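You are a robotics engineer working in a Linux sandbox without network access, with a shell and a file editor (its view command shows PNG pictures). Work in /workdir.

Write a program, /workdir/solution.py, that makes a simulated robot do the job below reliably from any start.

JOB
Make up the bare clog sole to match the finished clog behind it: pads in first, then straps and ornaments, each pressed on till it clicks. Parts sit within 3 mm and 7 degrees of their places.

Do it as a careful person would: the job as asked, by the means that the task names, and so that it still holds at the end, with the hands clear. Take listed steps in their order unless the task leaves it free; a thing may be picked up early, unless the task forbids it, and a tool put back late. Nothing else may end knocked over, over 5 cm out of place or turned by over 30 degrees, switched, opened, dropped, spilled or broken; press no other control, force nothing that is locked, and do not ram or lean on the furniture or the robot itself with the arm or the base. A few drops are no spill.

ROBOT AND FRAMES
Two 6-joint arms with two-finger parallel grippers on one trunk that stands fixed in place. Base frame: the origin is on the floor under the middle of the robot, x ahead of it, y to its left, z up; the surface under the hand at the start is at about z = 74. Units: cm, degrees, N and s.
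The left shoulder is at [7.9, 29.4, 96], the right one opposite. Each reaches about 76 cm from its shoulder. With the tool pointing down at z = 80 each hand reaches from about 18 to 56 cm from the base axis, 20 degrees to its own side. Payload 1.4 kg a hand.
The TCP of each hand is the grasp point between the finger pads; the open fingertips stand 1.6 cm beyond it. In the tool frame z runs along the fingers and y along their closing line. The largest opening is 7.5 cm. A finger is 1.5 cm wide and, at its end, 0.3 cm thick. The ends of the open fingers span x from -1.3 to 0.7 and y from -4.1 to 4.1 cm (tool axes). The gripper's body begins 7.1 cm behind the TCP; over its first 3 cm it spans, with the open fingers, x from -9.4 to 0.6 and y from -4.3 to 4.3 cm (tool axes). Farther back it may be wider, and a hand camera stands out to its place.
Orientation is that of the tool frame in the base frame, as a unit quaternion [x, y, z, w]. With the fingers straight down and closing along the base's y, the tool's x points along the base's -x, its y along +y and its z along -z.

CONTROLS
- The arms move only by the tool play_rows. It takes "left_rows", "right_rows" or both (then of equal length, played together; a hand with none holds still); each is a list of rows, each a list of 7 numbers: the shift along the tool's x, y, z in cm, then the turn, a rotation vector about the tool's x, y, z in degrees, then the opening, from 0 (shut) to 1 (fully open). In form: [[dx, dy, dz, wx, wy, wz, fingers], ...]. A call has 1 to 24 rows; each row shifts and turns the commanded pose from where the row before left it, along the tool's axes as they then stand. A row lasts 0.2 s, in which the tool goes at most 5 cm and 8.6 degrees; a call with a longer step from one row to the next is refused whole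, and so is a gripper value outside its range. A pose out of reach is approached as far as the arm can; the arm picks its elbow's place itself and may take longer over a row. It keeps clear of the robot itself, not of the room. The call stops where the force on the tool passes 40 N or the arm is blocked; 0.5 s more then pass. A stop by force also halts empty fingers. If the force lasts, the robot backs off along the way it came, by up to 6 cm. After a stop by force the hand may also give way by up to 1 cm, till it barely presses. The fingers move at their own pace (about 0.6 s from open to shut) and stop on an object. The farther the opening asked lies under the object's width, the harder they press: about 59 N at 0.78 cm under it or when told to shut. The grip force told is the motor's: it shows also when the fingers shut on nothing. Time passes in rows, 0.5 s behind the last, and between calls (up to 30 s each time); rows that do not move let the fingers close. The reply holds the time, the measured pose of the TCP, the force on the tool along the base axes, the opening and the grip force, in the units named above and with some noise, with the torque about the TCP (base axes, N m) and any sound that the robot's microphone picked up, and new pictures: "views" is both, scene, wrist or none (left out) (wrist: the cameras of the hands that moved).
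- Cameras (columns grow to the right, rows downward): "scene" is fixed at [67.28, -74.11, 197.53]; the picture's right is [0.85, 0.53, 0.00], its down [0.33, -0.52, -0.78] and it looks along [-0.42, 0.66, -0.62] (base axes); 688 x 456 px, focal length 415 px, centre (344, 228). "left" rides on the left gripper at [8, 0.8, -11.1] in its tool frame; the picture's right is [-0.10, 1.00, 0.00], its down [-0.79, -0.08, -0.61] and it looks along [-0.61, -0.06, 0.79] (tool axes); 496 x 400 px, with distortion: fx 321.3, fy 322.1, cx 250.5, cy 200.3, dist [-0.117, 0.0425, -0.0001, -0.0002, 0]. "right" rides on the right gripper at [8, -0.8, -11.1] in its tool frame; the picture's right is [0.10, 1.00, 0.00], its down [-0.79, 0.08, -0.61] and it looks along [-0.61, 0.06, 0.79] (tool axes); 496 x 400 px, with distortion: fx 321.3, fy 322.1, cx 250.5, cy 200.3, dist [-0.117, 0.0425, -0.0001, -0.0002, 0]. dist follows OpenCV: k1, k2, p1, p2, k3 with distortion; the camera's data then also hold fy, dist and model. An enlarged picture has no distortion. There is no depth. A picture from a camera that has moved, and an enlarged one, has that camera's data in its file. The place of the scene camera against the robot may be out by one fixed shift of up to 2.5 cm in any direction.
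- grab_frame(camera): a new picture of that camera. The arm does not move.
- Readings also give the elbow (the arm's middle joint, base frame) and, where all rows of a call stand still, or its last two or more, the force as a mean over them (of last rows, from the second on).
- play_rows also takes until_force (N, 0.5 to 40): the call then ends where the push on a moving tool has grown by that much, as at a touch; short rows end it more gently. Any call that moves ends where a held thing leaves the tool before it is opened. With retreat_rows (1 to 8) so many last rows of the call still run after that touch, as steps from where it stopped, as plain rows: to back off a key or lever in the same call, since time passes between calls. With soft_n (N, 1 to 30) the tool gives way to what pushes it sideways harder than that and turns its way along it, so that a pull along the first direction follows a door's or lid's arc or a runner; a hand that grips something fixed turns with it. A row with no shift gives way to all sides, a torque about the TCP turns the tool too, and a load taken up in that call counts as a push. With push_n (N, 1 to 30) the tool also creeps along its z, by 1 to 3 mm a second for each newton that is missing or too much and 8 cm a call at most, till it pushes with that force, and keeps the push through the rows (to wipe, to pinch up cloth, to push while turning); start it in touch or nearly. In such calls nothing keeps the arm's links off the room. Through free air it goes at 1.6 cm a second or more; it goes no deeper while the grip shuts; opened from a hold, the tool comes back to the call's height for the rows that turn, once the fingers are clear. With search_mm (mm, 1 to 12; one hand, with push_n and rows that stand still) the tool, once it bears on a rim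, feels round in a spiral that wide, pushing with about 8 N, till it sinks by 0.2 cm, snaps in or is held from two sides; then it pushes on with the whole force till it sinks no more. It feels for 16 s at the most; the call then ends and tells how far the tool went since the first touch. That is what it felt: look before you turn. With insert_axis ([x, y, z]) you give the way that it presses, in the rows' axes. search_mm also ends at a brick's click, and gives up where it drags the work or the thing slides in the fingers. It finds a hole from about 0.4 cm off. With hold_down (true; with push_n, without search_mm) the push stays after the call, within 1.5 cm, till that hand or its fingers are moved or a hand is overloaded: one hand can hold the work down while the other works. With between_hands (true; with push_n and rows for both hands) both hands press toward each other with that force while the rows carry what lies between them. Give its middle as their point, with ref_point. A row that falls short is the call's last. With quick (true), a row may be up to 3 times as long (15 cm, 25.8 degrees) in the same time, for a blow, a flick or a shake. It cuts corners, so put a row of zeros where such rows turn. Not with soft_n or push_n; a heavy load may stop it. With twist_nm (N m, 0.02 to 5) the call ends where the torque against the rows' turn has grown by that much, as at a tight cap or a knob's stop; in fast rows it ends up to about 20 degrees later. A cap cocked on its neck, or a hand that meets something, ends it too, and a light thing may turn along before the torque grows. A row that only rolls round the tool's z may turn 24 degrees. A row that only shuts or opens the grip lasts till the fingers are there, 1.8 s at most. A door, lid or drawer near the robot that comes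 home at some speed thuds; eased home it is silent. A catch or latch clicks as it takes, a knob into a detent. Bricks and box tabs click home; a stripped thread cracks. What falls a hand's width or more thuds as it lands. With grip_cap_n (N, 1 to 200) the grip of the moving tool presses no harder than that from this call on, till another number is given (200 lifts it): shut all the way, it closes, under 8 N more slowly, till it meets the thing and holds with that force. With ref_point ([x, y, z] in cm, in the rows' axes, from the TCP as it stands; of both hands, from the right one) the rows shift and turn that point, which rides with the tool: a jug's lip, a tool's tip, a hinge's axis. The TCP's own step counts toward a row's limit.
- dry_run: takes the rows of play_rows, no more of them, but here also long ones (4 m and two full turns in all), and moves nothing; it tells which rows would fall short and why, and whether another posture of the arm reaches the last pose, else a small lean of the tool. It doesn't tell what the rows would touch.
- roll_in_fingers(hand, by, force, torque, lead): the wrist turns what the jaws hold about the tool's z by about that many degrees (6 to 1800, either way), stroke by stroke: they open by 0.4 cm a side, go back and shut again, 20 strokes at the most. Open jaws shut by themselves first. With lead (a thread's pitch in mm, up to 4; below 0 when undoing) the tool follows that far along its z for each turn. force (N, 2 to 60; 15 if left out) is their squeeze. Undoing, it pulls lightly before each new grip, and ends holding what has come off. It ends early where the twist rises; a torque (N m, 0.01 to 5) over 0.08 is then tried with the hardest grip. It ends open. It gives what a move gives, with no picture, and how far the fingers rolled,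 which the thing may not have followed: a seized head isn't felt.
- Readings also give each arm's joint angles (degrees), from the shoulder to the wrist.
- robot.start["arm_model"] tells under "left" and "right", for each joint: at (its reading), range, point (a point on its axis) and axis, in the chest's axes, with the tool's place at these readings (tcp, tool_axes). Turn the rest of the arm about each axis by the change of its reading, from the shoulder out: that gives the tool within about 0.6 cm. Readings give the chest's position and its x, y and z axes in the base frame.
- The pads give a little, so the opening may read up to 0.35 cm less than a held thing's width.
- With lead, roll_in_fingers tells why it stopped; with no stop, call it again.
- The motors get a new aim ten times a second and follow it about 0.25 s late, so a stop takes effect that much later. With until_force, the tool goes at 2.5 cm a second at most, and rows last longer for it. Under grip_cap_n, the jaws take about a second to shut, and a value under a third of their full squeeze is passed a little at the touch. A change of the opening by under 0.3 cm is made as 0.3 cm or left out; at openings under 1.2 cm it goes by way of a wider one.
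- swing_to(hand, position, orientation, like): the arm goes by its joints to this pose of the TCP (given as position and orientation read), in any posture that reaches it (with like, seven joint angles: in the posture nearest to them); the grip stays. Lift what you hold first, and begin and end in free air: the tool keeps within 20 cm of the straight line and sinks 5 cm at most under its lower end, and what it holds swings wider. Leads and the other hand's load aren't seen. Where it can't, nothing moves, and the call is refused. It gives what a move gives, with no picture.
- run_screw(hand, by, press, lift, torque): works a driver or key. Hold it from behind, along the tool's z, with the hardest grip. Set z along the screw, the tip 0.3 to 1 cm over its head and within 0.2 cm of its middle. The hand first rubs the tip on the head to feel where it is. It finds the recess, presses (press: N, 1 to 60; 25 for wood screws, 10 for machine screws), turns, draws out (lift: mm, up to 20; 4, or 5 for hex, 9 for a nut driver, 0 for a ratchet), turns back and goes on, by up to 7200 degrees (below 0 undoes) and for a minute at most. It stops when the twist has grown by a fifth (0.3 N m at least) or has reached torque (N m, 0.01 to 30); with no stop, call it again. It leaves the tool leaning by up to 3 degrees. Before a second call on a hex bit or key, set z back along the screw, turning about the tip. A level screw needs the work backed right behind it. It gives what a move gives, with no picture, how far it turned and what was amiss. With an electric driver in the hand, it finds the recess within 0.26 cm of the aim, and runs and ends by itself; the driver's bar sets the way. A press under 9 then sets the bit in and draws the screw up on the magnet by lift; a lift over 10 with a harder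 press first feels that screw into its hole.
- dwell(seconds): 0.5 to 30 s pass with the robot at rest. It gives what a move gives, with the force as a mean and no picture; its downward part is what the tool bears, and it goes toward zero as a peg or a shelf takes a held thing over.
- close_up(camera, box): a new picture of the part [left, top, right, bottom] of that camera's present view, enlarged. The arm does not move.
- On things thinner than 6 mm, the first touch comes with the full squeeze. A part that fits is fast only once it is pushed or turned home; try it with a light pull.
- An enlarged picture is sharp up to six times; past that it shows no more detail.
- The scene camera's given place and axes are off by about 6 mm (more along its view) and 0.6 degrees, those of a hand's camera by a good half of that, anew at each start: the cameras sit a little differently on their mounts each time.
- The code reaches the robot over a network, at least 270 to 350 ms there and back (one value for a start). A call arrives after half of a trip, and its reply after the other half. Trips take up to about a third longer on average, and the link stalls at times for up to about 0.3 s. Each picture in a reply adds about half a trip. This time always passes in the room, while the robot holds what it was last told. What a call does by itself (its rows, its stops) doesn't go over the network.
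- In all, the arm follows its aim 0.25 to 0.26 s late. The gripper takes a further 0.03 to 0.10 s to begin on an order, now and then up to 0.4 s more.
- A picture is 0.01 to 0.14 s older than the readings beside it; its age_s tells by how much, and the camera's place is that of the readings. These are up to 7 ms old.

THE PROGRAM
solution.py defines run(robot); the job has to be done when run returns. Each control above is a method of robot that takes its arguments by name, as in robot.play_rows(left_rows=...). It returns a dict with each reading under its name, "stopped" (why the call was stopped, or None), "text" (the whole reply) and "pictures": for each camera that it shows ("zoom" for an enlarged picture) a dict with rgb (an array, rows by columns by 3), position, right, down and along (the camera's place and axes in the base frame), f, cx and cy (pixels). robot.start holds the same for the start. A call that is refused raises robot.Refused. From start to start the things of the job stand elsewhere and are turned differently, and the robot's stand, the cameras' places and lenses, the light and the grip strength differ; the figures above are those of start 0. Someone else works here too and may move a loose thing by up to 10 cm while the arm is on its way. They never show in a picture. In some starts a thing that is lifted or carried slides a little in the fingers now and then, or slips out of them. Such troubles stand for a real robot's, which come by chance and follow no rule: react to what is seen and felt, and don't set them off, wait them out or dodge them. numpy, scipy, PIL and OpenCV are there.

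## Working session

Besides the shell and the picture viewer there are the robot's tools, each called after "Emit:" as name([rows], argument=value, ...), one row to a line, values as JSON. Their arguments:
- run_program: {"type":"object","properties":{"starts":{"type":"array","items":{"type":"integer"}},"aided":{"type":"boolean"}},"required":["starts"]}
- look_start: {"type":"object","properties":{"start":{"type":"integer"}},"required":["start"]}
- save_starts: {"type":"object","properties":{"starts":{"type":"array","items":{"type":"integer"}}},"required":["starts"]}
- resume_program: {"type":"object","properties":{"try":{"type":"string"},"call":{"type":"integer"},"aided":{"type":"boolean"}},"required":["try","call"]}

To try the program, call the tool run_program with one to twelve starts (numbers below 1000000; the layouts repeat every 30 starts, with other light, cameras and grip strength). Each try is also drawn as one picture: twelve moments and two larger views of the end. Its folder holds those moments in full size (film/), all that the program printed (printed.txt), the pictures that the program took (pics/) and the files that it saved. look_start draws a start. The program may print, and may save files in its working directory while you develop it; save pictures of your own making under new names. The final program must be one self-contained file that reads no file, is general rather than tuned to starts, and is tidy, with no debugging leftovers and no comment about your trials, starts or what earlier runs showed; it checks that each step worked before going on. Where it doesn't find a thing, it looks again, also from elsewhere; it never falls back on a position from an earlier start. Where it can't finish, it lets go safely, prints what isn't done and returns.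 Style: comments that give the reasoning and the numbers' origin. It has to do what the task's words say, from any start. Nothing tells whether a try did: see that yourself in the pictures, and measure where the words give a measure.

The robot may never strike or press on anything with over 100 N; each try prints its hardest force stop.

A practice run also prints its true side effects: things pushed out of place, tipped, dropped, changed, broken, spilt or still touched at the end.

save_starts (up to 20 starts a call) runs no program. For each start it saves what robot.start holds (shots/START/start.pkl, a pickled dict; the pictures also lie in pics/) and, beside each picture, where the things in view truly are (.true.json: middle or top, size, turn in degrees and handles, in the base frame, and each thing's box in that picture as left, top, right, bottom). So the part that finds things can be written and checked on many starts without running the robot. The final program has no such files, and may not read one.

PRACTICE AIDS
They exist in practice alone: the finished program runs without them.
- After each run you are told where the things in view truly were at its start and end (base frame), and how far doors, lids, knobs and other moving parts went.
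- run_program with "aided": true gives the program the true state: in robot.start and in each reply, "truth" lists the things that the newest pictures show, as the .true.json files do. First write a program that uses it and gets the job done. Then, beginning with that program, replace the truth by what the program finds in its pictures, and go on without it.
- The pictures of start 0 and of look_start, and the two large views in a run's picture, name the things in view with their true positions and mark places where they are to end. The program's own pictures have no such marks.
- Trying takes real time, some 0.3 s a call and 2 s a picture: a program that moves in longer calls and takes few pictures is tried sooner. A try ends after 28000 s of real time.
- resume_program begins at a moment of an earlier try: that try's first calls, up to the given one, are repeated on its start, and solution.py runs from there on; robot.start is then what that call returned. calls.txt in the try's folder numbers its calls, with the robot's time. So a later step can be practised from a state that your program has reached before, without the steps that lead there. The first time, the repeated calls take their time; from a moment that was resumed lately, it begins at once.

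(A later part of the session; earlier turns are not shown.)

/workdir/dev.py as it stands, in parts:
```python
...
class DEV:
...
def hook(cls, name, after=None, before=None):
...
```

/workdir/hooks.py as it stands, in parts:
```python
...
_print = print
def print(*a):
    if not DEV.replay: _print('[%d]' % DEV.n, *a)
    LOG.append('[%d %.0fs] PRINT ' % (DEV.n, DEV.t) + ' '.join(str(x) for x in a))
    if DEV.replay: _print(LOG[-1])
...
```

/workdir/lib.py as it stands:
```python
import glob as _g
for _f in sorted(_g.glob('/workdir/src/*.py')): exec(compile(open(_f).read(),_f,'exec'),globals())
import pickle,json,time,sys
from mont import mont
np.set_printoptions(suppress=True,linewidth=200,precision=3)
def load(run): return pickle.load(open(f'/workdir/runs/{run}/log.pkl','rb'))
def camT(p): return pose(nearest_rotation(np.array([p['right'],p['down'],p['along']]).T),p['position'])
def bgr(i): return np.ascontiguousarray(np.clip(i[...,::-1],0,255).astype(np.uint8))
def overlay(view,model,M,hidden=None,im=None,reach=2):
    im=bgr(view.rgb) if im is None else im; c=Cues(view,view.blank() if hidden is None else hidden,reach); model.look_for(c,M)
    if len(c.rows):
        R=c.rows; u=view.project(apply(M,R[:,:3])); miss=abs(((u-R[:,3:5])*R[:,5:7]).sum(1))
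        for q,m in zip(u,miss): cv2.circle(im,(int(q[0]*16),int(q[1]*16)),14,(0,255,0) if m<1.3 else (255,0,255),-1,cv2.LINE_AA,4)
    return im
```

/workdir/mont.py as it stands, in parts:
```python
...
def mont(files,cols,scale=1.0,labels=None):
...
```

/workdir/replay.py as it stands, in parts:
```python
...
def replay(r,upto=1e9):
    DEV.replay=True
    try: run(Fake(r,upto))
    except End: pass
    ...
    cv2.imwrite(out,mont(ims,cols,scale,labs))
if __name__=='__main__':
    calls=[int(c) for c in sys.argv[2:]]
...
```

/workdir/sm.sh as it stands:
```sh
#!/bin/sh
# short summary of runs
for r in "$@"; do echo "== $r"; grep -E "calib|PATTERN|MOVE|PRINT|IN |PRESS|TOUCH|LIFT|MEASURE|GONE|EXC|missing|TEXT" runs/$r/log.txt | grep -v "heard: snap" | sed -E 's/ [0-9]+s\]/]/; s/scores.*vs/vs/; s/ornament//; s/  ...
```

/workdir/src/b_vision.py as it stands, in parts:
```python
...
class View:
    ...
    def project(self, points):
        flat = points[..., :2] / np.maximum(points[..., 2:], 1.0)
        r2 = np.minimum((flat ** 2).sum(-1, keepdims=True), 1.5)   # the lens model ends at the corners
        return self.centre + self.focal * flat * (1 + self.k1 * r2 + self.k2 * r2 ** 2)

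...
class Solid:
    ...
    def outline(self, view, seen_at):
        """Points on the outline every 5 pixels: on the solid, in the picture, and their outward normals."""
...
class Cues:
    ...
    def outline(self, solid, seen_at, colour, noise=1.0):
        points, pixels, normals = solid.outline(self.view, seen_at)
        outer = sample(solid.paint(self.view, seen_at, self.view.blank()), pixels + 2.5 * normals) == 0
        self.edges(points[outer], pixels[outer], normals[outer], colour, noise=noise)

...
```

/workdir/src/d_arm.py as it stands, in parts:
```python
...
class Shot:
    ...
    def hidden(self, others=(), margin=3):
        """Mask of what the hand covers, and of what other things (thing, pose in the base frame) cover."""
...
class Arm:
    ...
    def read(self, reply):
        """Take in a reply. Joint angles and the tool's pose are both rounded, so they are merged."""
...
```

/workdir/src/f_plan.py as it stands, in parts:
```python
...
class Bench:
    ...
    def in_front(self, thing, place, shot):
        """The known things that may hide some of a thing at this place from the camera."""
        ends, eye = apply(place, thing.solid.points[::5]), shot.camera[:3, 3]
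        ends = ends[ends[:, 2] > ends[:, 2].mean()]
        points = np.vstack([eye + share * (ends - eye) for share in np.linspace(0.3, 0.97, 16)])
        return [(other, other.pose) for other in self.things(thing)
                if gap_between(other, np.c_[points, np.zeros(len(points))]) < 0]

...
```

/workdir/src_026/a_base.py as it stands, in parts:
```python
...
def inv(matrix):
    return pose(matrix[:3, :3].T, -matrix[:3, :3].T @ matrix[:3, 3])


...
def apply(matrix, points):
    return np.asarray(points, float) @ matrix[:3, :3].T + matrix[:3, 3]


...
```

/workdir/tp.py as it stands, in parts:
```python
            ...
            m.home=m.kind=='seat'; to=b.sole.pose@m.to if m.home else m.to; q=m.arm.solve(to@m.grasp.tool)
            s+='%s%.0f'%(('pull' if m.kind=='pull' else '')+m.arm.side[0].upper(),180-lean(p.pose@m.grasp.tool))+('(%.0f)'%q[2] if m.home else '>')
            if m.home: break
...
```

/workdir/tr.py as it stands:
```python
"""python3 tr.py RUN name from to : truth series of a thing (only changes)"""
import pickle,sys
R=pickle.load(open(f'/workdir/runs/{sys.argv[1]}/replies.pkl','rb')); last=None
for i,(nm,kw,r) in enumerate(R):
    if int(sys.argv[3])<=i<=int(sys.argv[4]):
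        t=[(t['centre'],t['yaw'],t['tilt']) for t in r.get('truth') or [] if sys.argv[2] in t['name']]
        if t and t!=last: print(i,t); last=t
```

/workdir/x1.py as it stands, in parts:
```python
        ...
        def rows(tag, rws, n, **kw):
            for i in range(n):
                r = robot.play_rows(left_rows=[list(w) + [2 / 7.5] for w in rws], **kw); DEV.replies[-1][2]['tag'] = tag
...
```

```bash
cd /workdir && sed -i "s/('pull' if m.kind=='pull' else '')/('drag%s'%m.to[:2,3].round() if m.kind=='drag' else '')/" tp.py && (python3 tp.py $(seq 0 2 29) > /tmp/a.txt 2>&1 & python3 tp.py $(seq 1 2 29) > /tmp/b.txt 2>&1; wait); sort -n /tmp/a.txt /tmp/b.txt | sed -E 's/ +/ /g'
```

```text
0 sole [46. 14.] -10 lo:R0>L8(59) ro:R35>L0(98) ye:L16(43) re:L0(58) bl:L0(74) br:L0(57) br:L16(57) fl:L8(56) 8s
1 sole [47. 18.] 84 lo:L0(87) ro:L0(70) ye:L16(98) re:L0(70) bl:L0(66) br:L0(63) br:L0(78) fl:L0(77) 3s
2 sole [52. 14.] -95 lo:L0(61) ro:L23(93) ye:L46>L16(59) re:L0>L46>L8(47) bl:L8(55) br:L8(51) br:L16(55) fl:L0(57) 8s
3 sole [50. 18.] -83 lo:L8(63) ro:R23>L0(82) ye:L8(50) re:L8(61) bl:L0(53) br:L23(92) br:L0(50) fl:L0(62) 6s
4 sole [56. 18.] -85 lo:L23(44) ro:L39>L0(53) ye:L23(53) re:L16(46) bl:L46>L16(56) br:L23(70) br:L23(55) fl:L8(45) 6s
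5 sole [34. 7.] -100 lo:R0(78) ro:R16(48) ye:L46>L0(81) re:L0(89) bl:L8(86) ? ? ? 2s
6 sole [49. 9.] -104 lo:L16(59) ro:R16>L0(68) ye:L16(61) re:L0>R46>L8(49) bl:L8(55) br:L23(83) br:L0(53) fl:L0(58) 13s
7 sole [58. 7.] -112 lo:L23(41) ro:R23>L23(45) ye:L30(57) re:L30(61) bl:L46>L23(43) br:L30(61) br:R23(43) fl:R30(43) 7s
8 sole [47. 16.] -90 lo:L23(87) ro:L35>L0(78) ye:L16(81) re:L46>L0(60) bl:L0>R46>L0(66) br:L0(62) br:L0(57) fl:L0(67) 13s
9 sole [40. 7.] 11 lo:L8(76) ro:R16(89) ye:L0(51) re:L16(84) bl:L0(76) br:R16(56) br:L8(60) fl:R23(51) 3s
10 sole [48. 12.] -81 lo:L8(59) ro:L16(95) ye:L16(60) re:L46>L8(58) bl:L46>L0(54) br:L16(81) br:L16(61) fl:L8(56) 5s
11 sole [43. 11.] -85 lo:R16(55) ro:L23(120) ye:L46>L0(53) re:L23(96) bl:L0(75) br:R23(57) br:L0(63) fl:L0(60) 4s
12 sole [50. 16.] -72 lo:L8(56) ro:R23>L0(85) ye:L16(56) re:L8(56) bl:L0(53) br:L0(59) br:L16(58) fl:L8(53) 5s
13 sole [59. 8.] -94 lo:R8>L35(56) ro:R39>L23(55) ye:L35(42) re:L47>L30(41) bl:L30(53) br:L30(53) br:R35(55) fl:L35(43) 11s
14 sole [50. 14.] -93 lo:L0(51) ro:L16(79) ye:L46>L8(47) re:L8(56) bl:L8(63) br:L0(59) br:L0(50) fl:L0(60) 4s
15 sole [50. 17.] -100 lo:L16(75) ro:R35>L0(58) ye:L23(90) re:L46>L0(50) bl:L0(54) br:L0(59) br:L0(58) fl:R0>L0(64) 10s
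16 sole [36. 7.] -74 lo:R0(69) ro:R16(49) ye:L0(68) re:L0(81) bl:R46>L0(91) ? ? fl:L0(71) 3s
17 sole [44. 7.] -105 lo:R8(55) ro:R0>L0(84) ye:L8(61) re:L0(51) bl:L0(58) br:R16(48) br:L0(63) fl:L0(61) 6s
18 sole [52. 2.] -73 lo:R23(60) ro:R30(49) ye:L8>R16(44) re:L35(48) bl:L23(47) br:R23(49) br:R23(61) fl:R23(44) 17s
19 sole [54. 8.] -86 lo:drag[63. 15.]L43>L30(65) ro:R8>L0(49) ye:L30(51) re:L23(50) bl:L16(45) br:L23(64) br:L30(55) fl:L23(49) 14s
20 sole [45. 11.] -82 lo:L0(58) ro:R0>L0(93) ye:L46>L8(57) re:L0(55) bl:L0(67) br:L0(60) br:L8(53) fl:L0(55) 7s
21 sole [59. 18.] -107 lo:R8>L23(61) ro:L47>L23(54) ye:L35(83) re:L30(75) bl:L23(59) br:L23(56) br:L23(57) fl:L16(51) 8s
22 sole [48. 16.] -86 lo:L16(78) ro:L35>L0(89) ye:L16(74) re:L23(92) bl:L46>L0(63) br:R0>L0(59) br:L0(60) fl:R8>L0(60) 19s
23 sole [50. 20.] -80 lo:L8(66) ro:L23(106) ye:L8(54) re:L8(64) bl:L46>L0(56) br:L0(59) br:L0(53) fl:L0(53) 4s
24 sole [55. 6.] -96 lo:R30(48) ro:R30>L16(54) ye:L47>R23(45) re:L30(58) bl:L23(51) br:L23(50) br:R23(51) fl:R30(51) 10s
25 sole [54. 15.] -84 lo:R23>L8(57) ro:L39>L0(61) ye:L23(54) re:L8>R46>L23(66) bl:L16(61) br:R0>L16(59) br:L23(53) ? 18s
26 sole [48. 16.] -80 lo:L8(66) ro:R16>L0(88) ye:L8(53) re:L16(78) bl:L0(60) br:L0(56) br:L0(49) fl:L0(52) 7s
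27 sole [46. 7.] -73 lo:R16(53) ro:R35>L0(85) ye:L16(43) re:L23(71) bl:L46>L0(53) br:L23(89) br:L16(49) fl:L16(62) 10s
28 sole [47. 16.] -84 lo:L23(85) ro:R30>L0(80) ye:L8(61) re:L30>L0(56) bl:L0>L46>L0(65) br:L0(59) br:L0(60) fl:L0(61) 10s
29 sole [45. 10.] -89 lo:L0(58) ro:R30>L0(89) ye:L8(56) re:L16(79) bl:L0(62) br:L23(97) br:L0(53) fl:L8(65) 6s
```

Emit:
run_program(starts=[19,25,13], aided=true)

```text
start 19: the program ran to its end; ended at 984 s after 711 calls; force stops 1, the hardest at 40 N; side effects: none; picture: runs/028_start19/film.png
truly, at the start (base frame, cm): bare clog sole middle [53.9, 8.4, 75.7], turned -86.0 degrees; round clog pad middle [51.4, -9.2, 74.4], turned -116.0 degrees; long clog pad middle [65.2, 3.1, 74.4], turned -80.0 degrees; yellow clog strap middle [61.7, 26.2, 76.2], turned -94.0 degrees; brass ornament middle [42.1, 3.2, 74.4], turned -84.0 degrees; red clog strap middle [61.4, 39.3, 76.8], turned -81.0 degrees; flower ornament middle [41.6, -7.5, 74.4], turned -78.0 degrees; blue clog strap middle [42.9, 21.1, 77.4], turned -125.0 degrees; brass ornament middle [45.2, -12.1, 74.4], turned -122.0 degrees; red tape gun middle [55.7, 54.2, 76.9], turned 5.0 degrees; knob rose middle [54.3, -42.0, 74.4], turned -90.0 degrees; small brown carton right bottom flap middle [44.1, 74.5, 74.4], turned to -0.0 degrees (shut 90.0, open 0.0); small brown carton back bottom flap middle [43.7, 78.0, 75.1], turned to 0.0 degrees (shut 90.0, open 0.0)
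truly, at the end (base frame, cm): bare clog sole middle [53.4, 8.4, 75.7], turned -87.0 degrees; round clog pad middle [52.8, 16.4, 77.2], turned -87.0 degrees; long clog pad middle [53.7, 3.2, 77.2], turned -87.0 degrees; yellow clog strap middle [54.1, -0.2, 78.6], turned -87.0 degrees; brass ornament middle [53.3, 7.4, 83.1], turned -80.0 degrees; red clog strap middle [53.7, 3.6, 79.2], turned -87.0 degrees; flower ornament middle [53.7, 3.6, 81.9], turned -88.0 degrees; blue clog strap middle [53.3, 7.4, 79.8], turned -87.0 degrees; brass ornament middle [54.1, -0.2, 80.8], turned -101.0 degrees; knob rose middle [54.3, -42.0, 74.4], turned -90.0 degrees; latch follower middle [54.3, -54.2, 75.1], turned -90.0 degrees; red tape gun middle [55.7, 54.2, 76.9], turned 5.0 degrees; latch bolt middle [60.4, -49.3, 74.9], turned -90.0 degrees
truly, parts that move: small brown carton right bottom flap turns from 90 (shut) to 0 (open) degrees: -0 at the start, -0 to -0 on the way, -0 at the end; small brown carton back bottom flap turns from 90 (shut) to 0 (open) degrees: 0 at the start, 0 to 0 on the way, 0 at the end; small brown carton back top flap turns from 90 (shut) to 0 (open) degrees: 0 at the start, 0 to 0 on the way, 0 at the end; small brown carton back wall turns from 90 (shut) to 0 (open) degrees: 178 at the start, 178 to 178 on the way, 178 at the end
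[88] The long pad: it was not where it had been seen.
[101] The long pad: it was not where it had been seen.
[711] The clog is made up.
[711] cpu 45

start 25: the program ran to its end; ended at 1042 s after 768 calls; force stops 0; side effects: none; picture: runs/028_start25/film.png
truly, at the start (base frame, cm): bare clog sole middle [54.0, 14.7, 75.7], turned -84.0 degrees; round clog pad middle [65.7, 4.4, 74.4], turned -115.0 degrees; long clog pad middle [52.5, -3.9, 74.4], turned -103.0 degrees; yellow clog strap middle [57.1, 31.2, 76.2], turned -77.0 degrees; brass ornament middle [42.9, 15.0, 74.4], turned -93.0 degrees; red clog strap middle [58.7, 43.2, 75.0], turned -38.0 degrees; blue clog strap middle [44.8, 32.7, 77.4], turned -118.0 degrees; brass ornament middle [50.2, -12.2, 74.4], turned -62.0 degrees; latch follower middle [54.3, -49.2, 75.1], turned -90.0 degrees; keyhole shield middle [53.8, -43.0, 74.4], turned -90.0 degrees; knob rose middle [54.3, -37.0, 74.4], turned -90.0 degrees; latch bolt middle [60.4, -44.3, 74.9], turned -90.0 degrees; red tape gun middle [55.7, 59.2, 76.9], turned 5.0 degrees; small brown carton right bottom flap middle [44.1, 79.5, 74.4], turned to -0.0 degrees (shut 90.0, open 0.0); dead bolt middle [66.3, -45.8, 75.2], turned -90.0 degrees
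truly, at the end (base frame, cm): bare clog sole middle [54.0, 14.7, 75.7], turned -84.0 degrees; round clog pad middle [53.2, 22.7, 77.2], turned -84.0 degrees; long clog pad middle [54.5, 9.6, 77.2], turned -85.0 degrees; yellow clog strap middle [55.1, 6.1, 78.6], turned -84.0 degrees; brass ornament middle [53.9, 13.7, 83.1], turned 96.0 degrees; red clog strap middle [54.5, 9.9, 79.2], turned -84.0 degrees; flower ornament middle [54.5, 9.9, 81.9], turned -145.0 degrees; blue clog strap middle [53.9, 13.7, 79.8], turned -84.0 degrees; brass ornament middle [55.1, 6.1, 80.8], turned -64.0 degrees; keyhole shield middle [53.8, -43.0, 74.4], turned -90.0 degrees; latch follower middle [54.3, -49.2, 75.1], turned -90.0 degrees; knob rose middle [54.3, -37.0, 74.4], turned -90.0 degrees; latch bolt middle [60.4, -44.3, 74.9], turned -90.0 degrees; red tape gun middle [55.7, 59.2, 76.9], turned 5.0 degrees
truly, parts that move: small brown carton right bottom flap turns from 90 (shut) to 0 (open) degrees: -0 at the start, -0 to -0 on the way, -0 at the end; small brown carton back wall turns from 90 (shut) to 0 (open) degrees: 178 at the start, 178 to 178 on the way, 178 at the end; small brown carton back top flap turns from 90 (shut) to 0 (open) degrees: 0 at the start, 0 to 0 on the way, 0 at the end; small brown carton back bottom flap turns from 90 (shut) to 0 (open) degrees: 0 at the start, 0 to 0 on the way, 0 at the end; small brown carton right top flap turns from 90 (shut) to 0 (open) degrees: -0 at the start, -0 to -0 on the way, -0 at the end; small brown carton right wall turns from 90 (shut) to 0 (open) degrees: 2 at the start, 2 to 2 on the way, 2 at the end
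[664] The flower ornament: it was not where it had been seen.
[768] The clog is made up.
[768] cpu 28

start 13: the program ran to its end; ended at 1130 s after 781 calls; force stops 0; side effects: none; picture: runs/028_start13/film.png
truly, at the start (base frame, cm): bare clog sole middle [59.3, 7.9, 75.7], turned -94.0 degrees; round clog pad middle [65.2, -9.7, 74.4], turned -74.0 degrees; long clog pad middle [50.9, -17.4, 74.4], turned -85.0 degrees; yellow clog strap middle [57.4, 27.1, 76.2], turned -114.0 degrees; brass ornament middle [45.6, -3.2, 74.4], turned 110.0 degrees; red clog strap middle [72.0, 26.2, 76.8], turned -79.0 degrees; flower ornament middle [42.6, -13.5, 74.4], turned -58.0 degrees; blue clog strap middle [47.3, 31.8, 77.4], turned -105.0 degrees; brass ornament middle [43.6, -8.6, 74.4], turned -120.0 degrees; knob rose middle [54.3, -47.0, 74.4], turned -90.0 degrees; keyhole shield middle [53.8, -53.0, 74.4], turned -90.0 degrees; latch bolt middle [60.4, -54.3, 74.9], turned -90.0 degrees; latch follower middle [54.3, -59.2, 75.1], turned -90.0 degrees
truly, at the end (base frame, cm): bare clog sole middle [59.1, 7.9, 75.7], turned -95.0 degrees; round clog pad middle [59.7, 15.9, 77.2], turned 85.0 degrees; long clog pad middle [58.9, 2.6, 77.2], turned -95.0 degrees; yellow clog strap middle [58.6, -0.7, 78.6], turned -95.0 degrees; brass ornament middle [58.6, -0.7, 80.8], turned 90.0 degrees; red clog strap middle [58.8, 3.1, 79.2], turned -95.0 degrees; flower ornament middle [58.8, 3.1, 81.9], turned -34.0 degrees; blue clog strap middle [58.8, 6.9, 79.8], turned -94.0 degrees; brass ornament middle [58.8, 6.9, 83.1], turned -79.0 degrees; knob rose middle [54.3, -47.0, 74.4], turned -90.0 degrees; red tape gun middle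 [55.7, 49.2, 76.9], turned 5.0 degrees; latch follower middle [54.3, -59.2, 75.1], turned -90.0 degrees; small brown carton back bottom flap middle [43.7, 73.0, 75.1], turned to 0.0 degrees (shut 90.0, open 0.0); latch bolt middle [60.4, -54.3, 74.9], turned -90.0 degrees
truly, parts that move: small brown carton back bottom flap turns from 90 (shut) to 0 (open) degrees: 0 at the start, 0 to 0 on the way, 0 at the end; small brown carton right wall turns from 90 (shut) to 0 (open) degrees: 2 at the start, 2 to 2 on the way, 2 at the end; small brown carton right bottom flap turns from 90 (shut) to 0 (open) degrees: -0 at the start, -0 to -0 on the way, -0 at the end; small brown carton back wall turns from 90 (shut) to 0 (open) degrees: 178 at the start, 178 to 178 on the way, 178 at the end; small brown carton right top flap turns from 90 (shut) to 0 (open) degrees: -0 at the start, -0 to -0 on the way, -0 at the end; small brown carton back top flap turns from 90 (shut) to 0 (open) degrees: 0 at the start, 0 to 0 on the way, 0 at the end
[284] The round pad: the fingers didn't come to rest beside it.
[781] The clog is made up.
[781] cpu 34
```

```bash
cd /workdir && cp -r src src_028 && ./sm.sh 028_start19 | sed -n 4,48p | sed -E 's/vs truth.*//' | cut -c1-140; python3 tr.py 028_start19 "long clog pad" 68 125 | awk 'NR%3==1' | cut -c1-120
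```

```text
[63] MOVE long pad [65.85 2.52] lean 1 left tilt 43 width 0 drag to [63.77 14.34] lean 1
[69] TOUCH left tilt 42 q [ 27.37 71.75 44.59 24.86 90.47 -43.65]
[83] MOVE long pad [65.7 8.52] lean 1 left tilt 40 width 6.2 home
[88] PRINT The long pad: it was not where it had been seen.
[94] MOVE long pad [65.71 8.63] lean 1 left tilt 40 width 6.2 home
[101] PRINT The long pad: it was not where it had been seen.
[107] MOVE long pad [65.68 8.67] lean 1 left tilt 43 width 0 drag to [61.68 15.59] lean 1
[113] TOUCH left tilt 42 q [14.65 63.88 61.52 16.47 85.53 39.57]
[130] MOVE long pad [62.92 13.6 ] lean 1 left tilt 30 width 6.2 home
[201] IN long pad True steps 23
[213] MEASURE long pad [-0. -0.11 0.35 -0.99 1.06 1.62] score 0.98 
[217] TOUCH left tilt 16 q [22.83 56.96 59.53 51.43 87.47 83.34]
[227] TEXT stopped in row 2 (left hand): the force on the tool passed its limit at 40 N (the readings are from after the stop); the commande
[227] PRESS [6, 0] no click STOPPED
[235] MEASURE long pad [-0.01 -0.09 -0. 0.53 0.67 1.02] score 0.90 
[235] MOVE round pad [51.74 -9.92] lean 0 right tilt 16 width 4.2 carry to [40. 8.] lean 0
[281] MOVE round pad [40.28 8.06] lean 0 left tilt 0 width 4.2 home
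[325] IN round pad True steps 9
[338] MEASURE round pad [-0. -0.13 0.3 -0.58 0.25 0.69] score 0.97 
[342] TOUCH left tilt 8 q [ 19.52 60.93 49.02 65.53 89.77 -42.53]
[358] PRESS [6, 10, 10, 15, 18, 22, 23, 4] no click 
[366] MEASURE round pad [-0.01 -0.08 0.01 2.25 0.74 0.35] score 0.84 
[366] MOVE yellow strap [62.01 25.83] lean 0 left tilt 30 width 2.0 home
[404] IN yellow strap True steps 17
[412] PRESS [6, 7, 10, 14, 2] CLICK 
[415] MOVE red strap [61.82 39.06] lean 0 left tilt 30 width 2.0 home
[452] IN red strap True steps 12
[465] PRESS [7, 12, 14, 14, 19, 21, 23, 0] CLICK 
[468] MOVE blue strap [43.16 20.67] lean 0 left tilt 23 width 2.0 home
[509] IN blue strap True steps 20
[521] PRESS [5, 10, 12, 15, 18, 21, 1] CLICK 
[524] MOVE brass [ 45.48 -12.81] lean 0 right tilt 23 width 1.7 home
[581] IN brass True steps 23
[586] PRESS [8, 4] CLICK 
[589] MOVE flower [41.84 -8.1 ] lean 0 left tilt 23 width 2.7 home
[629] IN flower True steps 6
[633] PRESS [6, 9, 1] CLICK 
[636] MOVE brass [42.33 2.6 ] lean 0 left tilt 23 width 1.7 home
[699] IN brass True steps 25
[707] PRESS [6, 10, 1] CLICK 
[711] PRINT The clog is made up.
68 [([65.2, 3.1, 74.4], -80.0, 0)]
77 [([65.0, 9.1, 74.4], -82.0, 0)]
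```

```bash
cd /workdir && python3 - <<'E'
import pickle,numpy as np
R=pickle.load(open('/workdir/runs/028_start19/replies.pkl','rb'))
for i in list(range(69,78))+list(range(218,230)):
    nm,kw,r=R[i]
    if nm=='play_rows':
        s='left'; rows=np.array(kw[s+'_rows'])
        print(i,len(rows),rows[:,:6].sum(0).round(2),r[s+'_position'],r[s+'_wrist_force'],r[s+'_wrist_torque'],r[s+'_joint angles'][4:])
print(R[227][2]['text'][:700])
E
python3 replay.py 028_start19 86 88 99 101 212 233
```

```text
70 3 [ 0.58 -1.28  1.37  0.3  -0.26  0.49] [64.34, 3.3, 76.13] [-7.3, 4.2, 2.3] [0.02, -0.02, 0.01] [21.4, 89.9, -44.4]
71 1 [ 0.18 -0.18  0.18  0.09  0.08 -0.01] [64.23, 3.26, 75.81] [-4.0, 0.7, 1.7] [0.07, 0.04, 0.02] [21.3, 89.9, -44.4]
72 1 [ 0.13 -0.12  0.2  -0.03 -0.05 -0.01] [64.19, 3.26, 75.54] [-4.8, 2.9, 1.7] [-0.02, 0.03, 0.05] [21.1, 89.9, -44.4]
73 1 [ 0.09 -0.09  0.2  -0.08 -0.1  -0.01] [64.21, 3.26, 75.4] [-1.9, 0.5, 2.2] [0.04, 0.06, 0.01] [20.9, 89.9, -44.4]
74 1 [ 0.06 -0.05  0.17 -0.11 -0.13 -0.01] [64.29, 3.24, 75.39] [-2.1, 1.5, 1.4] [0.05, 0.01, 0.04] [20.7, 89.9, -44.4]
75 1 [ 0.06 -0.06  0.13 -0.05 -0.06 -0.  ] [64.46, 3.11, 75.36] [-1.9, 1.1, 1.8] [0.01, 0.08, 0.03] [19.4, 89.8, -44.4]
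76 1 [ 0.19 -0.18  0.02  0.35  0.39 -0.  ] [64.57, 3.16, 75.31] [-8.8, 4.8, 3.1] [-0.04, -0.02, 0.06] [18.9, 89.8, -44.5]
77 24 [ 9.39  4.19 -5.41 -1.87 -2.37 -0.39] [62.39, 14.47, 74.48] [3.8, -1.4, -1.0] [0.01, 0.04, 0.05] [1.0, 82.3, -52.1]
218 2 [-0.06  0.89  2.07 -0.99 -0.29 -0.02] [52.98, 4.37, 79.53] [-4.4, 2.7, 0.4] [-0.03, 0.05, -0.04] [48.8, 87.6, 83.7]
219 1 [ 0.    0.08  0.17 -0.1  -0.   -0.  ] [53.09, 4.29, 79.53] [0.1, -0.4, 1.8] [-0.01, 0.03, 0.0] [48.4, 87.6, 83.7]
220 1 [-0.01  0.15  0.14 -0.28  0.02 -0.03] [52.96, 4.35, 79.29] [3.9, -0.1, 0.7] [0.03, 0.07, 0.0] [47.8, 87.6, 83.7]
221 1 [-0.03 -0.08  0.15  0.23 -0.04 -0.02] [52.87, 4.35, 79.14] [-2.5, 1.9, 0.1] [0.01, 0.04, -0.03] [47.8, 87.6, 83.7]
222 1 [-0.27 -0.03  0.15  0.12 -0.07 -0.27] [53.03, 4.52, 79.13] [0.8, -0.7, 1.7] [0.02, 0.01, 0.01] [47.8, 87.6, 83.7]
223 1 [-0.18  0.02  0.15  0.01 -0.04 -0.19] [53.02, 4.48, 79.13] [0.8, 0.8, 2.1] [0.03, -0.01, -0.06] [47.8, 87.6, 83.8]
224 1 [-0.12  0.02  0.15  0.   -0.03 -0.08] [53.06, 4.54, 79.1] [-4.9, 1.4, 1.5] [0.03, 0.01, 0.0] [47.9, 87.6, 83.8]
225 1 [-0.07  0.14  0.2  -0.19 -0.   -0.04] [53.05, 4.55, 79.09] [-3.2, 0.6, 3.8] [0.05, -0.01, 0.02] [47.8, 87.6, 83.8]
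226 2 [-0.12  1.49  1.2  -2.98 -0.48  0.11] [53.02, 4.63, 79.03] [-2.2, 0.9, 5.5] [0.02, -0.02, 0.0] [47.9, 87.7, 83.7]
227 2 [-0.1   1.46  1.2  -2.98 -0.47  0.15] [53.13, 4.42, 78.89] [0.3, -0.1, 0.1] [-0.06, -0.04, 0.0] [47.5, 87.4, 83.8]
228 4 [-0.2   0.36 -3.43 -0.1   0.19  0.05] [52.24, 5.09, 81.23] [5.1, -2.9, -1.2] [-0.04, -0.03, 0.05] [50.4, 87.4, 83.7]
229 3 [ 0.19  0.19 -5.99  0.31  0.27 -0.16] [50.7, 5.92, 86.56] [4.7, -2.1, 0.1] [0.03, 0.03, -0.02] [58.8, 87.3, 83.4]
time_s: 357.6
left_position: [53.13, 4.42, 78.89]
left_orientation: [-0.501, 0.859, -0.098, 0.045]
left_wrist_force: [0.3, -0.1, 0.1]
left_wrist_torque: [-0.06, -0.04, 0.0]
left_grip_width: 0.0
left_finger_force: 0.0
left_joint angles: [23.0, 59.2, 0.0, 61.2, 47.5, 87.4, 83.8]
left_elbow: [28.69, 20.39, 109.51]
right_position: [25.65, -40.78, 97.11]
right_orientation: [0.005, 1.0, -0.004, 0.001]
right_wrist_force: [0.0, -0.1, 0.5]
right_wrist_torque: [-0.03, 0.01, -0.01]
right_grip_width: 0.48
right_finger_force: 0.0
right_joint angles: [-24.0, -2.0, 0.0, 108.6, 73.1, 90.4, -23.4]
right_elbow: [7.0, -30.4, 122.4]
left joints allow a turn about the tool's z of: [210.0, -30.0]
chest position: Traceback (most recent call last):
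  File "/workdir/replay.py", line 38, in <module>
    show(calls)
    ~~~~^^^^^^^
  File "/workdir/replay.py", line 25, in show
    ims.append(bgr(list(DEV.replies[n][2]['pictures'].values())[0]['rgb']));labs.append(n);continue
                   ~~~~~~~~~~~~~~~~~~~~~~~~~~~~~~~~~~~~~~~~~~~~^^^
IndexError: list index out of range
```

```bash
cd /workdir && awk -F'[][ ]' '($2>=83 && $2<=101)' runs/028_start19/log.txt | sed -E 's/ [0-9]+s\]/]/; s/ +/ /g' | cut -c1-150; python3 replay.py 028_start19 85 86 88 212 213 235
```

```text
[83] confirm long pad [65.37 8.67 73.89] lean 1 vs truth [ 0.69 -0.58 -0.37] yaw 96.3/-82.0 tilt 0
[83] MOVE long pad [65.7 8.52] lean 1 left tilt 40 width 6.2 home
[86] confirm long pad [65.69 8.65 73.79] lean 1 vs truth [ 0.59 -0.43 -0.1 ] yaw 96.3/-82.0 tilt 0
[88] PRINT The long pad: it was not where it had been seen.
[91] find_sole [53.83 8.01 77.34] -87.1
[94] confirm long pad [65.46 8.7 73.91] lean 1 vs truth [ 0.71 -0.56 -0.28] yaw 96.3/-82.0 tilt 0
[94] MOVE long pad [65.71 8.63] lean 1 left tilt 40 width 6.2 home
[97] confirm long pad [65.64 8.74 73.78] lean 1 vs truth [ 0.58 -0.43 -0.13] yaw 96.2/-82.0 tilt 0
[100] confirm long pad [65.24 8.79 73.3 ] REJECTED
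[101] confirm long pad [64.57 8.59 73.79] REJECTED
[101] PRINT The long pad: it was not where it had been seen.
```

View /workdir/v/a.png

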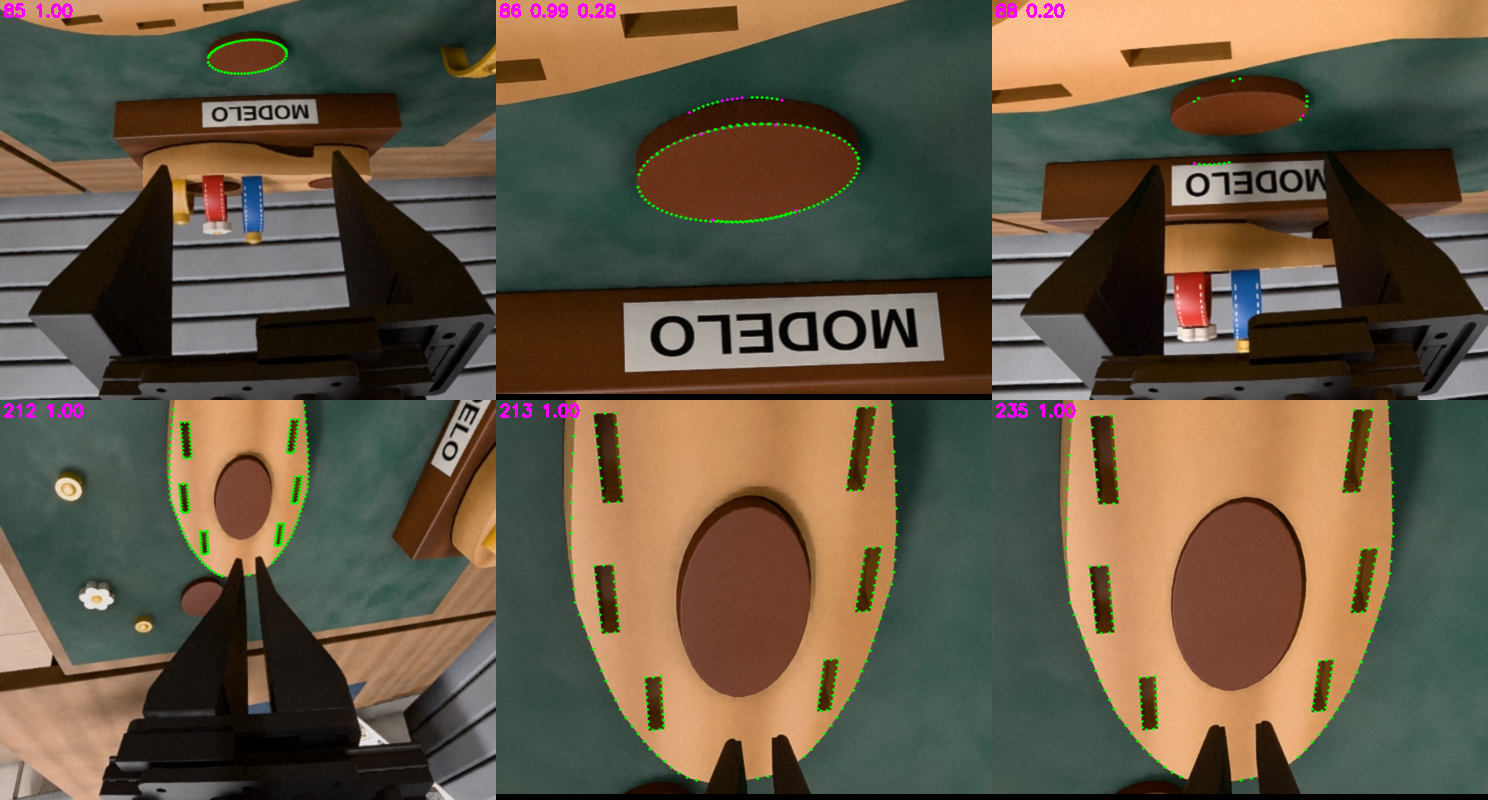

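```bash
cd /workdir && cat > t60.py <<'E'
import io,contextlib,sys
run_,calls=sys.argv[1],[int(c) for c in sys.argv[2:]]; sys.argv=['x']
src=open('replay.py').read().split("if __name__")[0]; exec(src)
S={}
def b4(s,part,shot,exp):
    if DEV.n in calls: S[DEV.n]=(part,shot,part.pose,s.bench.sole.pose,s.bench.in_front(part,exp,shot))
hook(Job,'sight',before=b4)
with contextlib.redirect_stdout(io.StringIO()): replay(run_,max(calls))
ims=[]
for n,(part,shot,P,sole,others) in S.items():
    im=bgr(shot.view.rgb); C=inv(shot.camera); h=shot.hidden(others); im[h>0]=im[h>0]*.6+40
    if P is not None:
        for u in part.solid.outline(shot.view,C@P)[1]: cv2.circle(im,tuple(map(int,u)),1,(0,255,0),-1)
    for u in shot.view.project(apply(C@sole,DEV.job.bench.sole.outline[0])): cv2.circle(im,tuple(map(int,u)),1,(255,255,0),-1)
    ims.append(im); _print(n,shot.joints,None if P is None else P[:3,3],[(f[3].place[:3,3],round(f[3].score,2),round(getattr(f[3],'cover',0),2)) for f in DEV.fits if f[0]==n][:3])
cv2.imwrite('v/a.png',mont(ims,3,1,list(S)))
E
python3 t60.py 028_start19 85 88 99
```

```text
85 [ 25.99  47.63  67.26  33.79 108.71  25.73] [65.7   8.52 73.63] [(array([65.69,  8.65, 73.79]), 1.0, np.float64(0.9))]
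88 [ 21.93  82.28  24.95  43.82 106.58  22.47] [65.59  8.67 73.9 ] [(array([65.58,  8.56, 73.91]), 0.15, np.float64(0.15)), (array([60.95,  9.22, 74.18]), 0.17, np.float64(0.53)), (array([61.1 ,  8.75, 74.05]), 0.2, np.float64(0.54))]
99 [ 21.65  79.98  27.54  42.36 106.51  21.76] [65.58  8.77 73.87] [(array([65.24,  8.79, 73.3 ]), 0.98, np.float64(0.9))]
```

View /workdir/v/a.png

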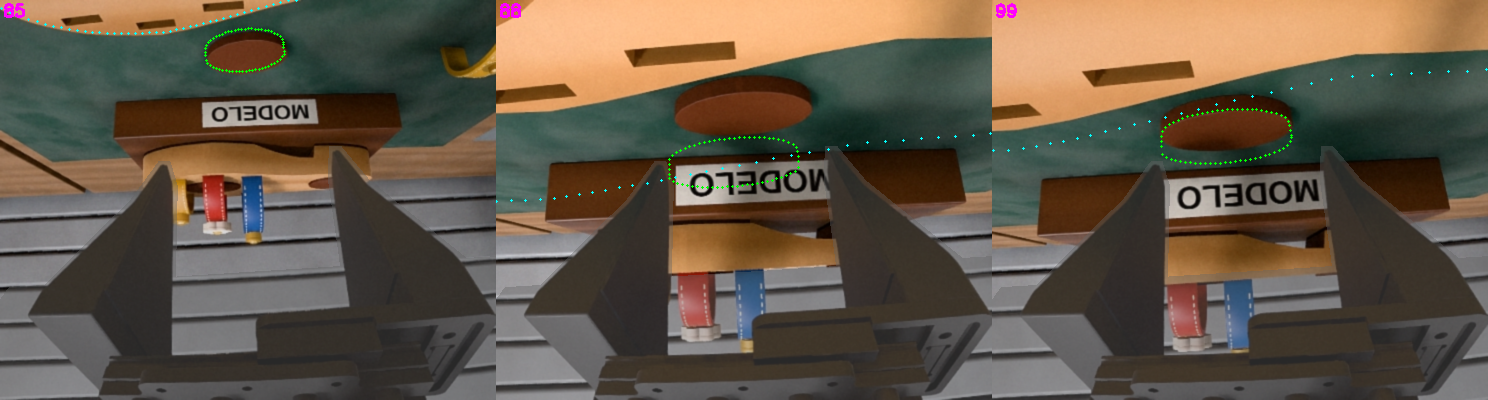

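```bash
cd /workdir && python3 - <<'E'
import pickle,numpy as np
R=pickle.load(open('/workdir/runs/028_start19/replies.pkl','rb'))
for i in list(range(85,90))+list(range(97,103)):
    nm,kw,r=R[i]
    if nm=='play_rows':
        s='left' if 'left_rows' in kw else 'right'
        print(' ',i,s,len(kw[s+'_rows']),r['time_s'],r[s+'_position'],r[s+'_joint angles'],r[s+'_wrist_force'],r[s+'_wrist_torque'])
    for k,p in r['pictures'].items(): print('    ',i,nm,k,np.round(p['position'],2),np.round(p['along'],3),p.get('age_s'))
print(np.round(R[87][1]['left_rows'],2))
E
python3 replay.py 028_start19 99 100 101
```

```text
  85 left 2 164.6 [57.14, 8.84, 86.55] [26.1, 47.7, 0.0, 67.2, 33.7, 108.8, 25.8] [-3.9, 3.0, -0.5] [-0.02, 0.03, -0.09]
     85 play_rows left [44.12  8.24 90.72] [ 0.958  0.034 -0.283] 0.09
     86 close_up zoom [44.13  8.24 90.72] [ 0.959  0.034 -0.283] 0.095
  87 left 5 167.1 [64.48, 9.94, 77.28] [21.8, 79.6, 0.0, 26.2, 43.7, 106.5, 22.4] [-4.5, 2.0, 1.5] [0.0, 0.0, 0.04]
  88 left 2 168.3 [64.07, 10.12, 75.18] [21.8, 82.3, 0.0, 24.9, 43.8, 106.5, 22.4] [8.5, -4.2, -3.1] [0.02, 0.06, 0.08]
     88 play_rows left [51.32  9.33 80.12] [ 0.94   0.047 -0.337] 0.079
  89 left 7 170.8 [55.26, 8.98, 85.54] [27.0, 48.0, 0.0, 67.4, 38.1, 109.4, 26.9] [-3.3, 3.1, -2.1] [-0.05, -0.01, -0.09]
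     97 close_up zoom [44.21  8.3  90.95] [ 0.957  0.033 -0.287] 0.103
  98 left 5 185.0 [64.47, 10.31, 77.16] [21.6, 78.6, 0.0, 28.6, 42.4, 106.4, 21.7] [-1.4, 0.9, 0.9] [0.04, 0.03, 0.02]
  99 left 2 186.2 [64.46, 10.34, 76.28] [21.5, 80.0, 0.0, 27.5, 42.3, 106.5, 21.7] [7.0, -3.6, -0.7] [0.03, 0.03, 0.01]
     99 play_rows left [51.63  9.62 80.99] [ 0.947  0.04  -0.32 ] 0.091
     100 close_up zoom [51.48  9.7  80.8 ] [ 0.944  0.041 -0.326] 0.092
     101 close_up zoom [51.48  9.7  80.8 ] [ 0.944  0.042 -0.326] 0.108
  102 left 6 189.6 [56.77, 9.62, 84.97] [25.6, 49.8, 0.0, 65.9, 36.0, 108.6, 25.3] [4.0, -0.4, -1.3] [-0.02, -0.02, -0.02]
[[-0.19  0.65  3.84 -0.1   1.85  0.8   1.  ]
 [-0.13 -0.02  1.99  0.04  0.01 -0.03  1.  ]
 [-0.12 -0.02  1.99  0.04  0.01 -0.03  1.  ]
 [-0.12 -0.02  1.99  0.04  0.01 -0.03  1.  ]
 [-0.11 -0.01  1.98  0.04  0.01 -0.02  1.  ]]
```

View /workdir/v/a.png

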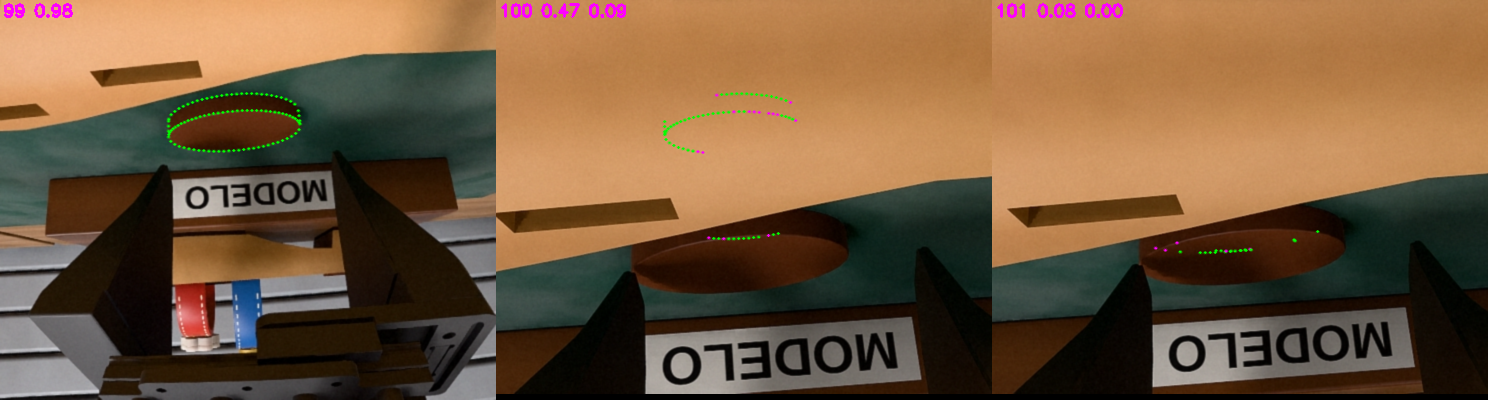

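```bash
cd /workdir && cat > t61.py <<'E'
"""how far does the tool move during still calls, by elbow angle"""
import pickle,glob,numpy as np,sys
out=[]
for d in sorted(sum([glob.glob(f'runs/{r}*') for r in sys.argv[1:]],[])):
    R=pickle.load(open(d+'/replies.pkl','rb')); last=None
    for i,(nm,kw,r) in enumerate(R):
        if nm!='play_rows': continue
        s='left' if 'left_rows' in kw else 'right'; rows=np.array(kw[s+'_rows'])
        if last is not None and np.abs(rows[:,:6]).max()<1e-6 and not r['stopped']:
            p=np.subtract(r[s+'_position'],last[1][s+'_position']); pk=last[2]; prow=np.array(pk.get(s+'_rows',[[0]*7]))
            out.append((r[s+'_joint angles'][3],np.linalg.norm(p),d[5:],i,p.round(2),last[0]==i-1,np.linalg.norm(prow[-1,:3]).round(1),len(rows)))
        last=(i,r,kw)
q=np.array([o[0] for o in out]); m=np.array([o[1] for o in out])
for a,b in ((0,28),(28,34),(34,40),(40,50),(50,65),(65,180)):
    k=(q>=a)&(q<b)
    if k.any(): print(a,b,k.sum(),np.percentile(m[k],[50,90,99,100]).round(2))
for o in sorted(out,key=lambda o:-o[1])[:14]: print(o[0],*o[2:])
E
python3 t61.py 028
```

```text
0 28 6 [0.1  1.51 2.08 2.15]
28 34 16 [0.03 0.38 0.95 1.03]
34 40 32 [0.01 0.15 0.38 0.4 ]
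40 50 65 [0.02 0.09 0.19 0.26]
50 65 147 [0.02 0.08 0.22 0.33]
65 180 152 [0.02 0.09 0.17 0.21]
24.9 028_start19 88 [-0.41  0.18 -2.1 ] True 2.0 2
31.4 028_start13 36 [-0.11  0.   -1.02] True 0.0 5
27.5 028_start19 99 [-0.01  0.03 -0.88] True 2.0 2
28.9 028_start13 679 [-0.09 -0.08 -0.49] True 0.0 5
39.4 028_start19 135 [ 0.28 -0.07  0.27] True 2.0 2
36.5 028_start13 18 [-0.12  0.08 -0.31] True 0.0 5
64.2 028_start25 481 [ 0.3  -0.14  0.03] True 1.8 2
41.2 028_start13 574 [ 0.17 -0.12 -0.15] True 0.0 5
32.1 028_start19 619 [-0.1   0.08 -0.22] True 0.0 2
50.0 028_start13 779 [ 0.09 -0.06  0.22] True 0.0 5
71.6 028_start25 20 [-0.06  0.    0.2 ] True 0.0 5
66.6 028_start19 262 [-0.13 -0.12  0.06] True 0.0 5
62.4 028_start13 322 [0.09 0.02 0.16] True 0.0 5
25.5 028_start25 527 [ 0.1  -0.08 -0.12] True 0.0 2
```

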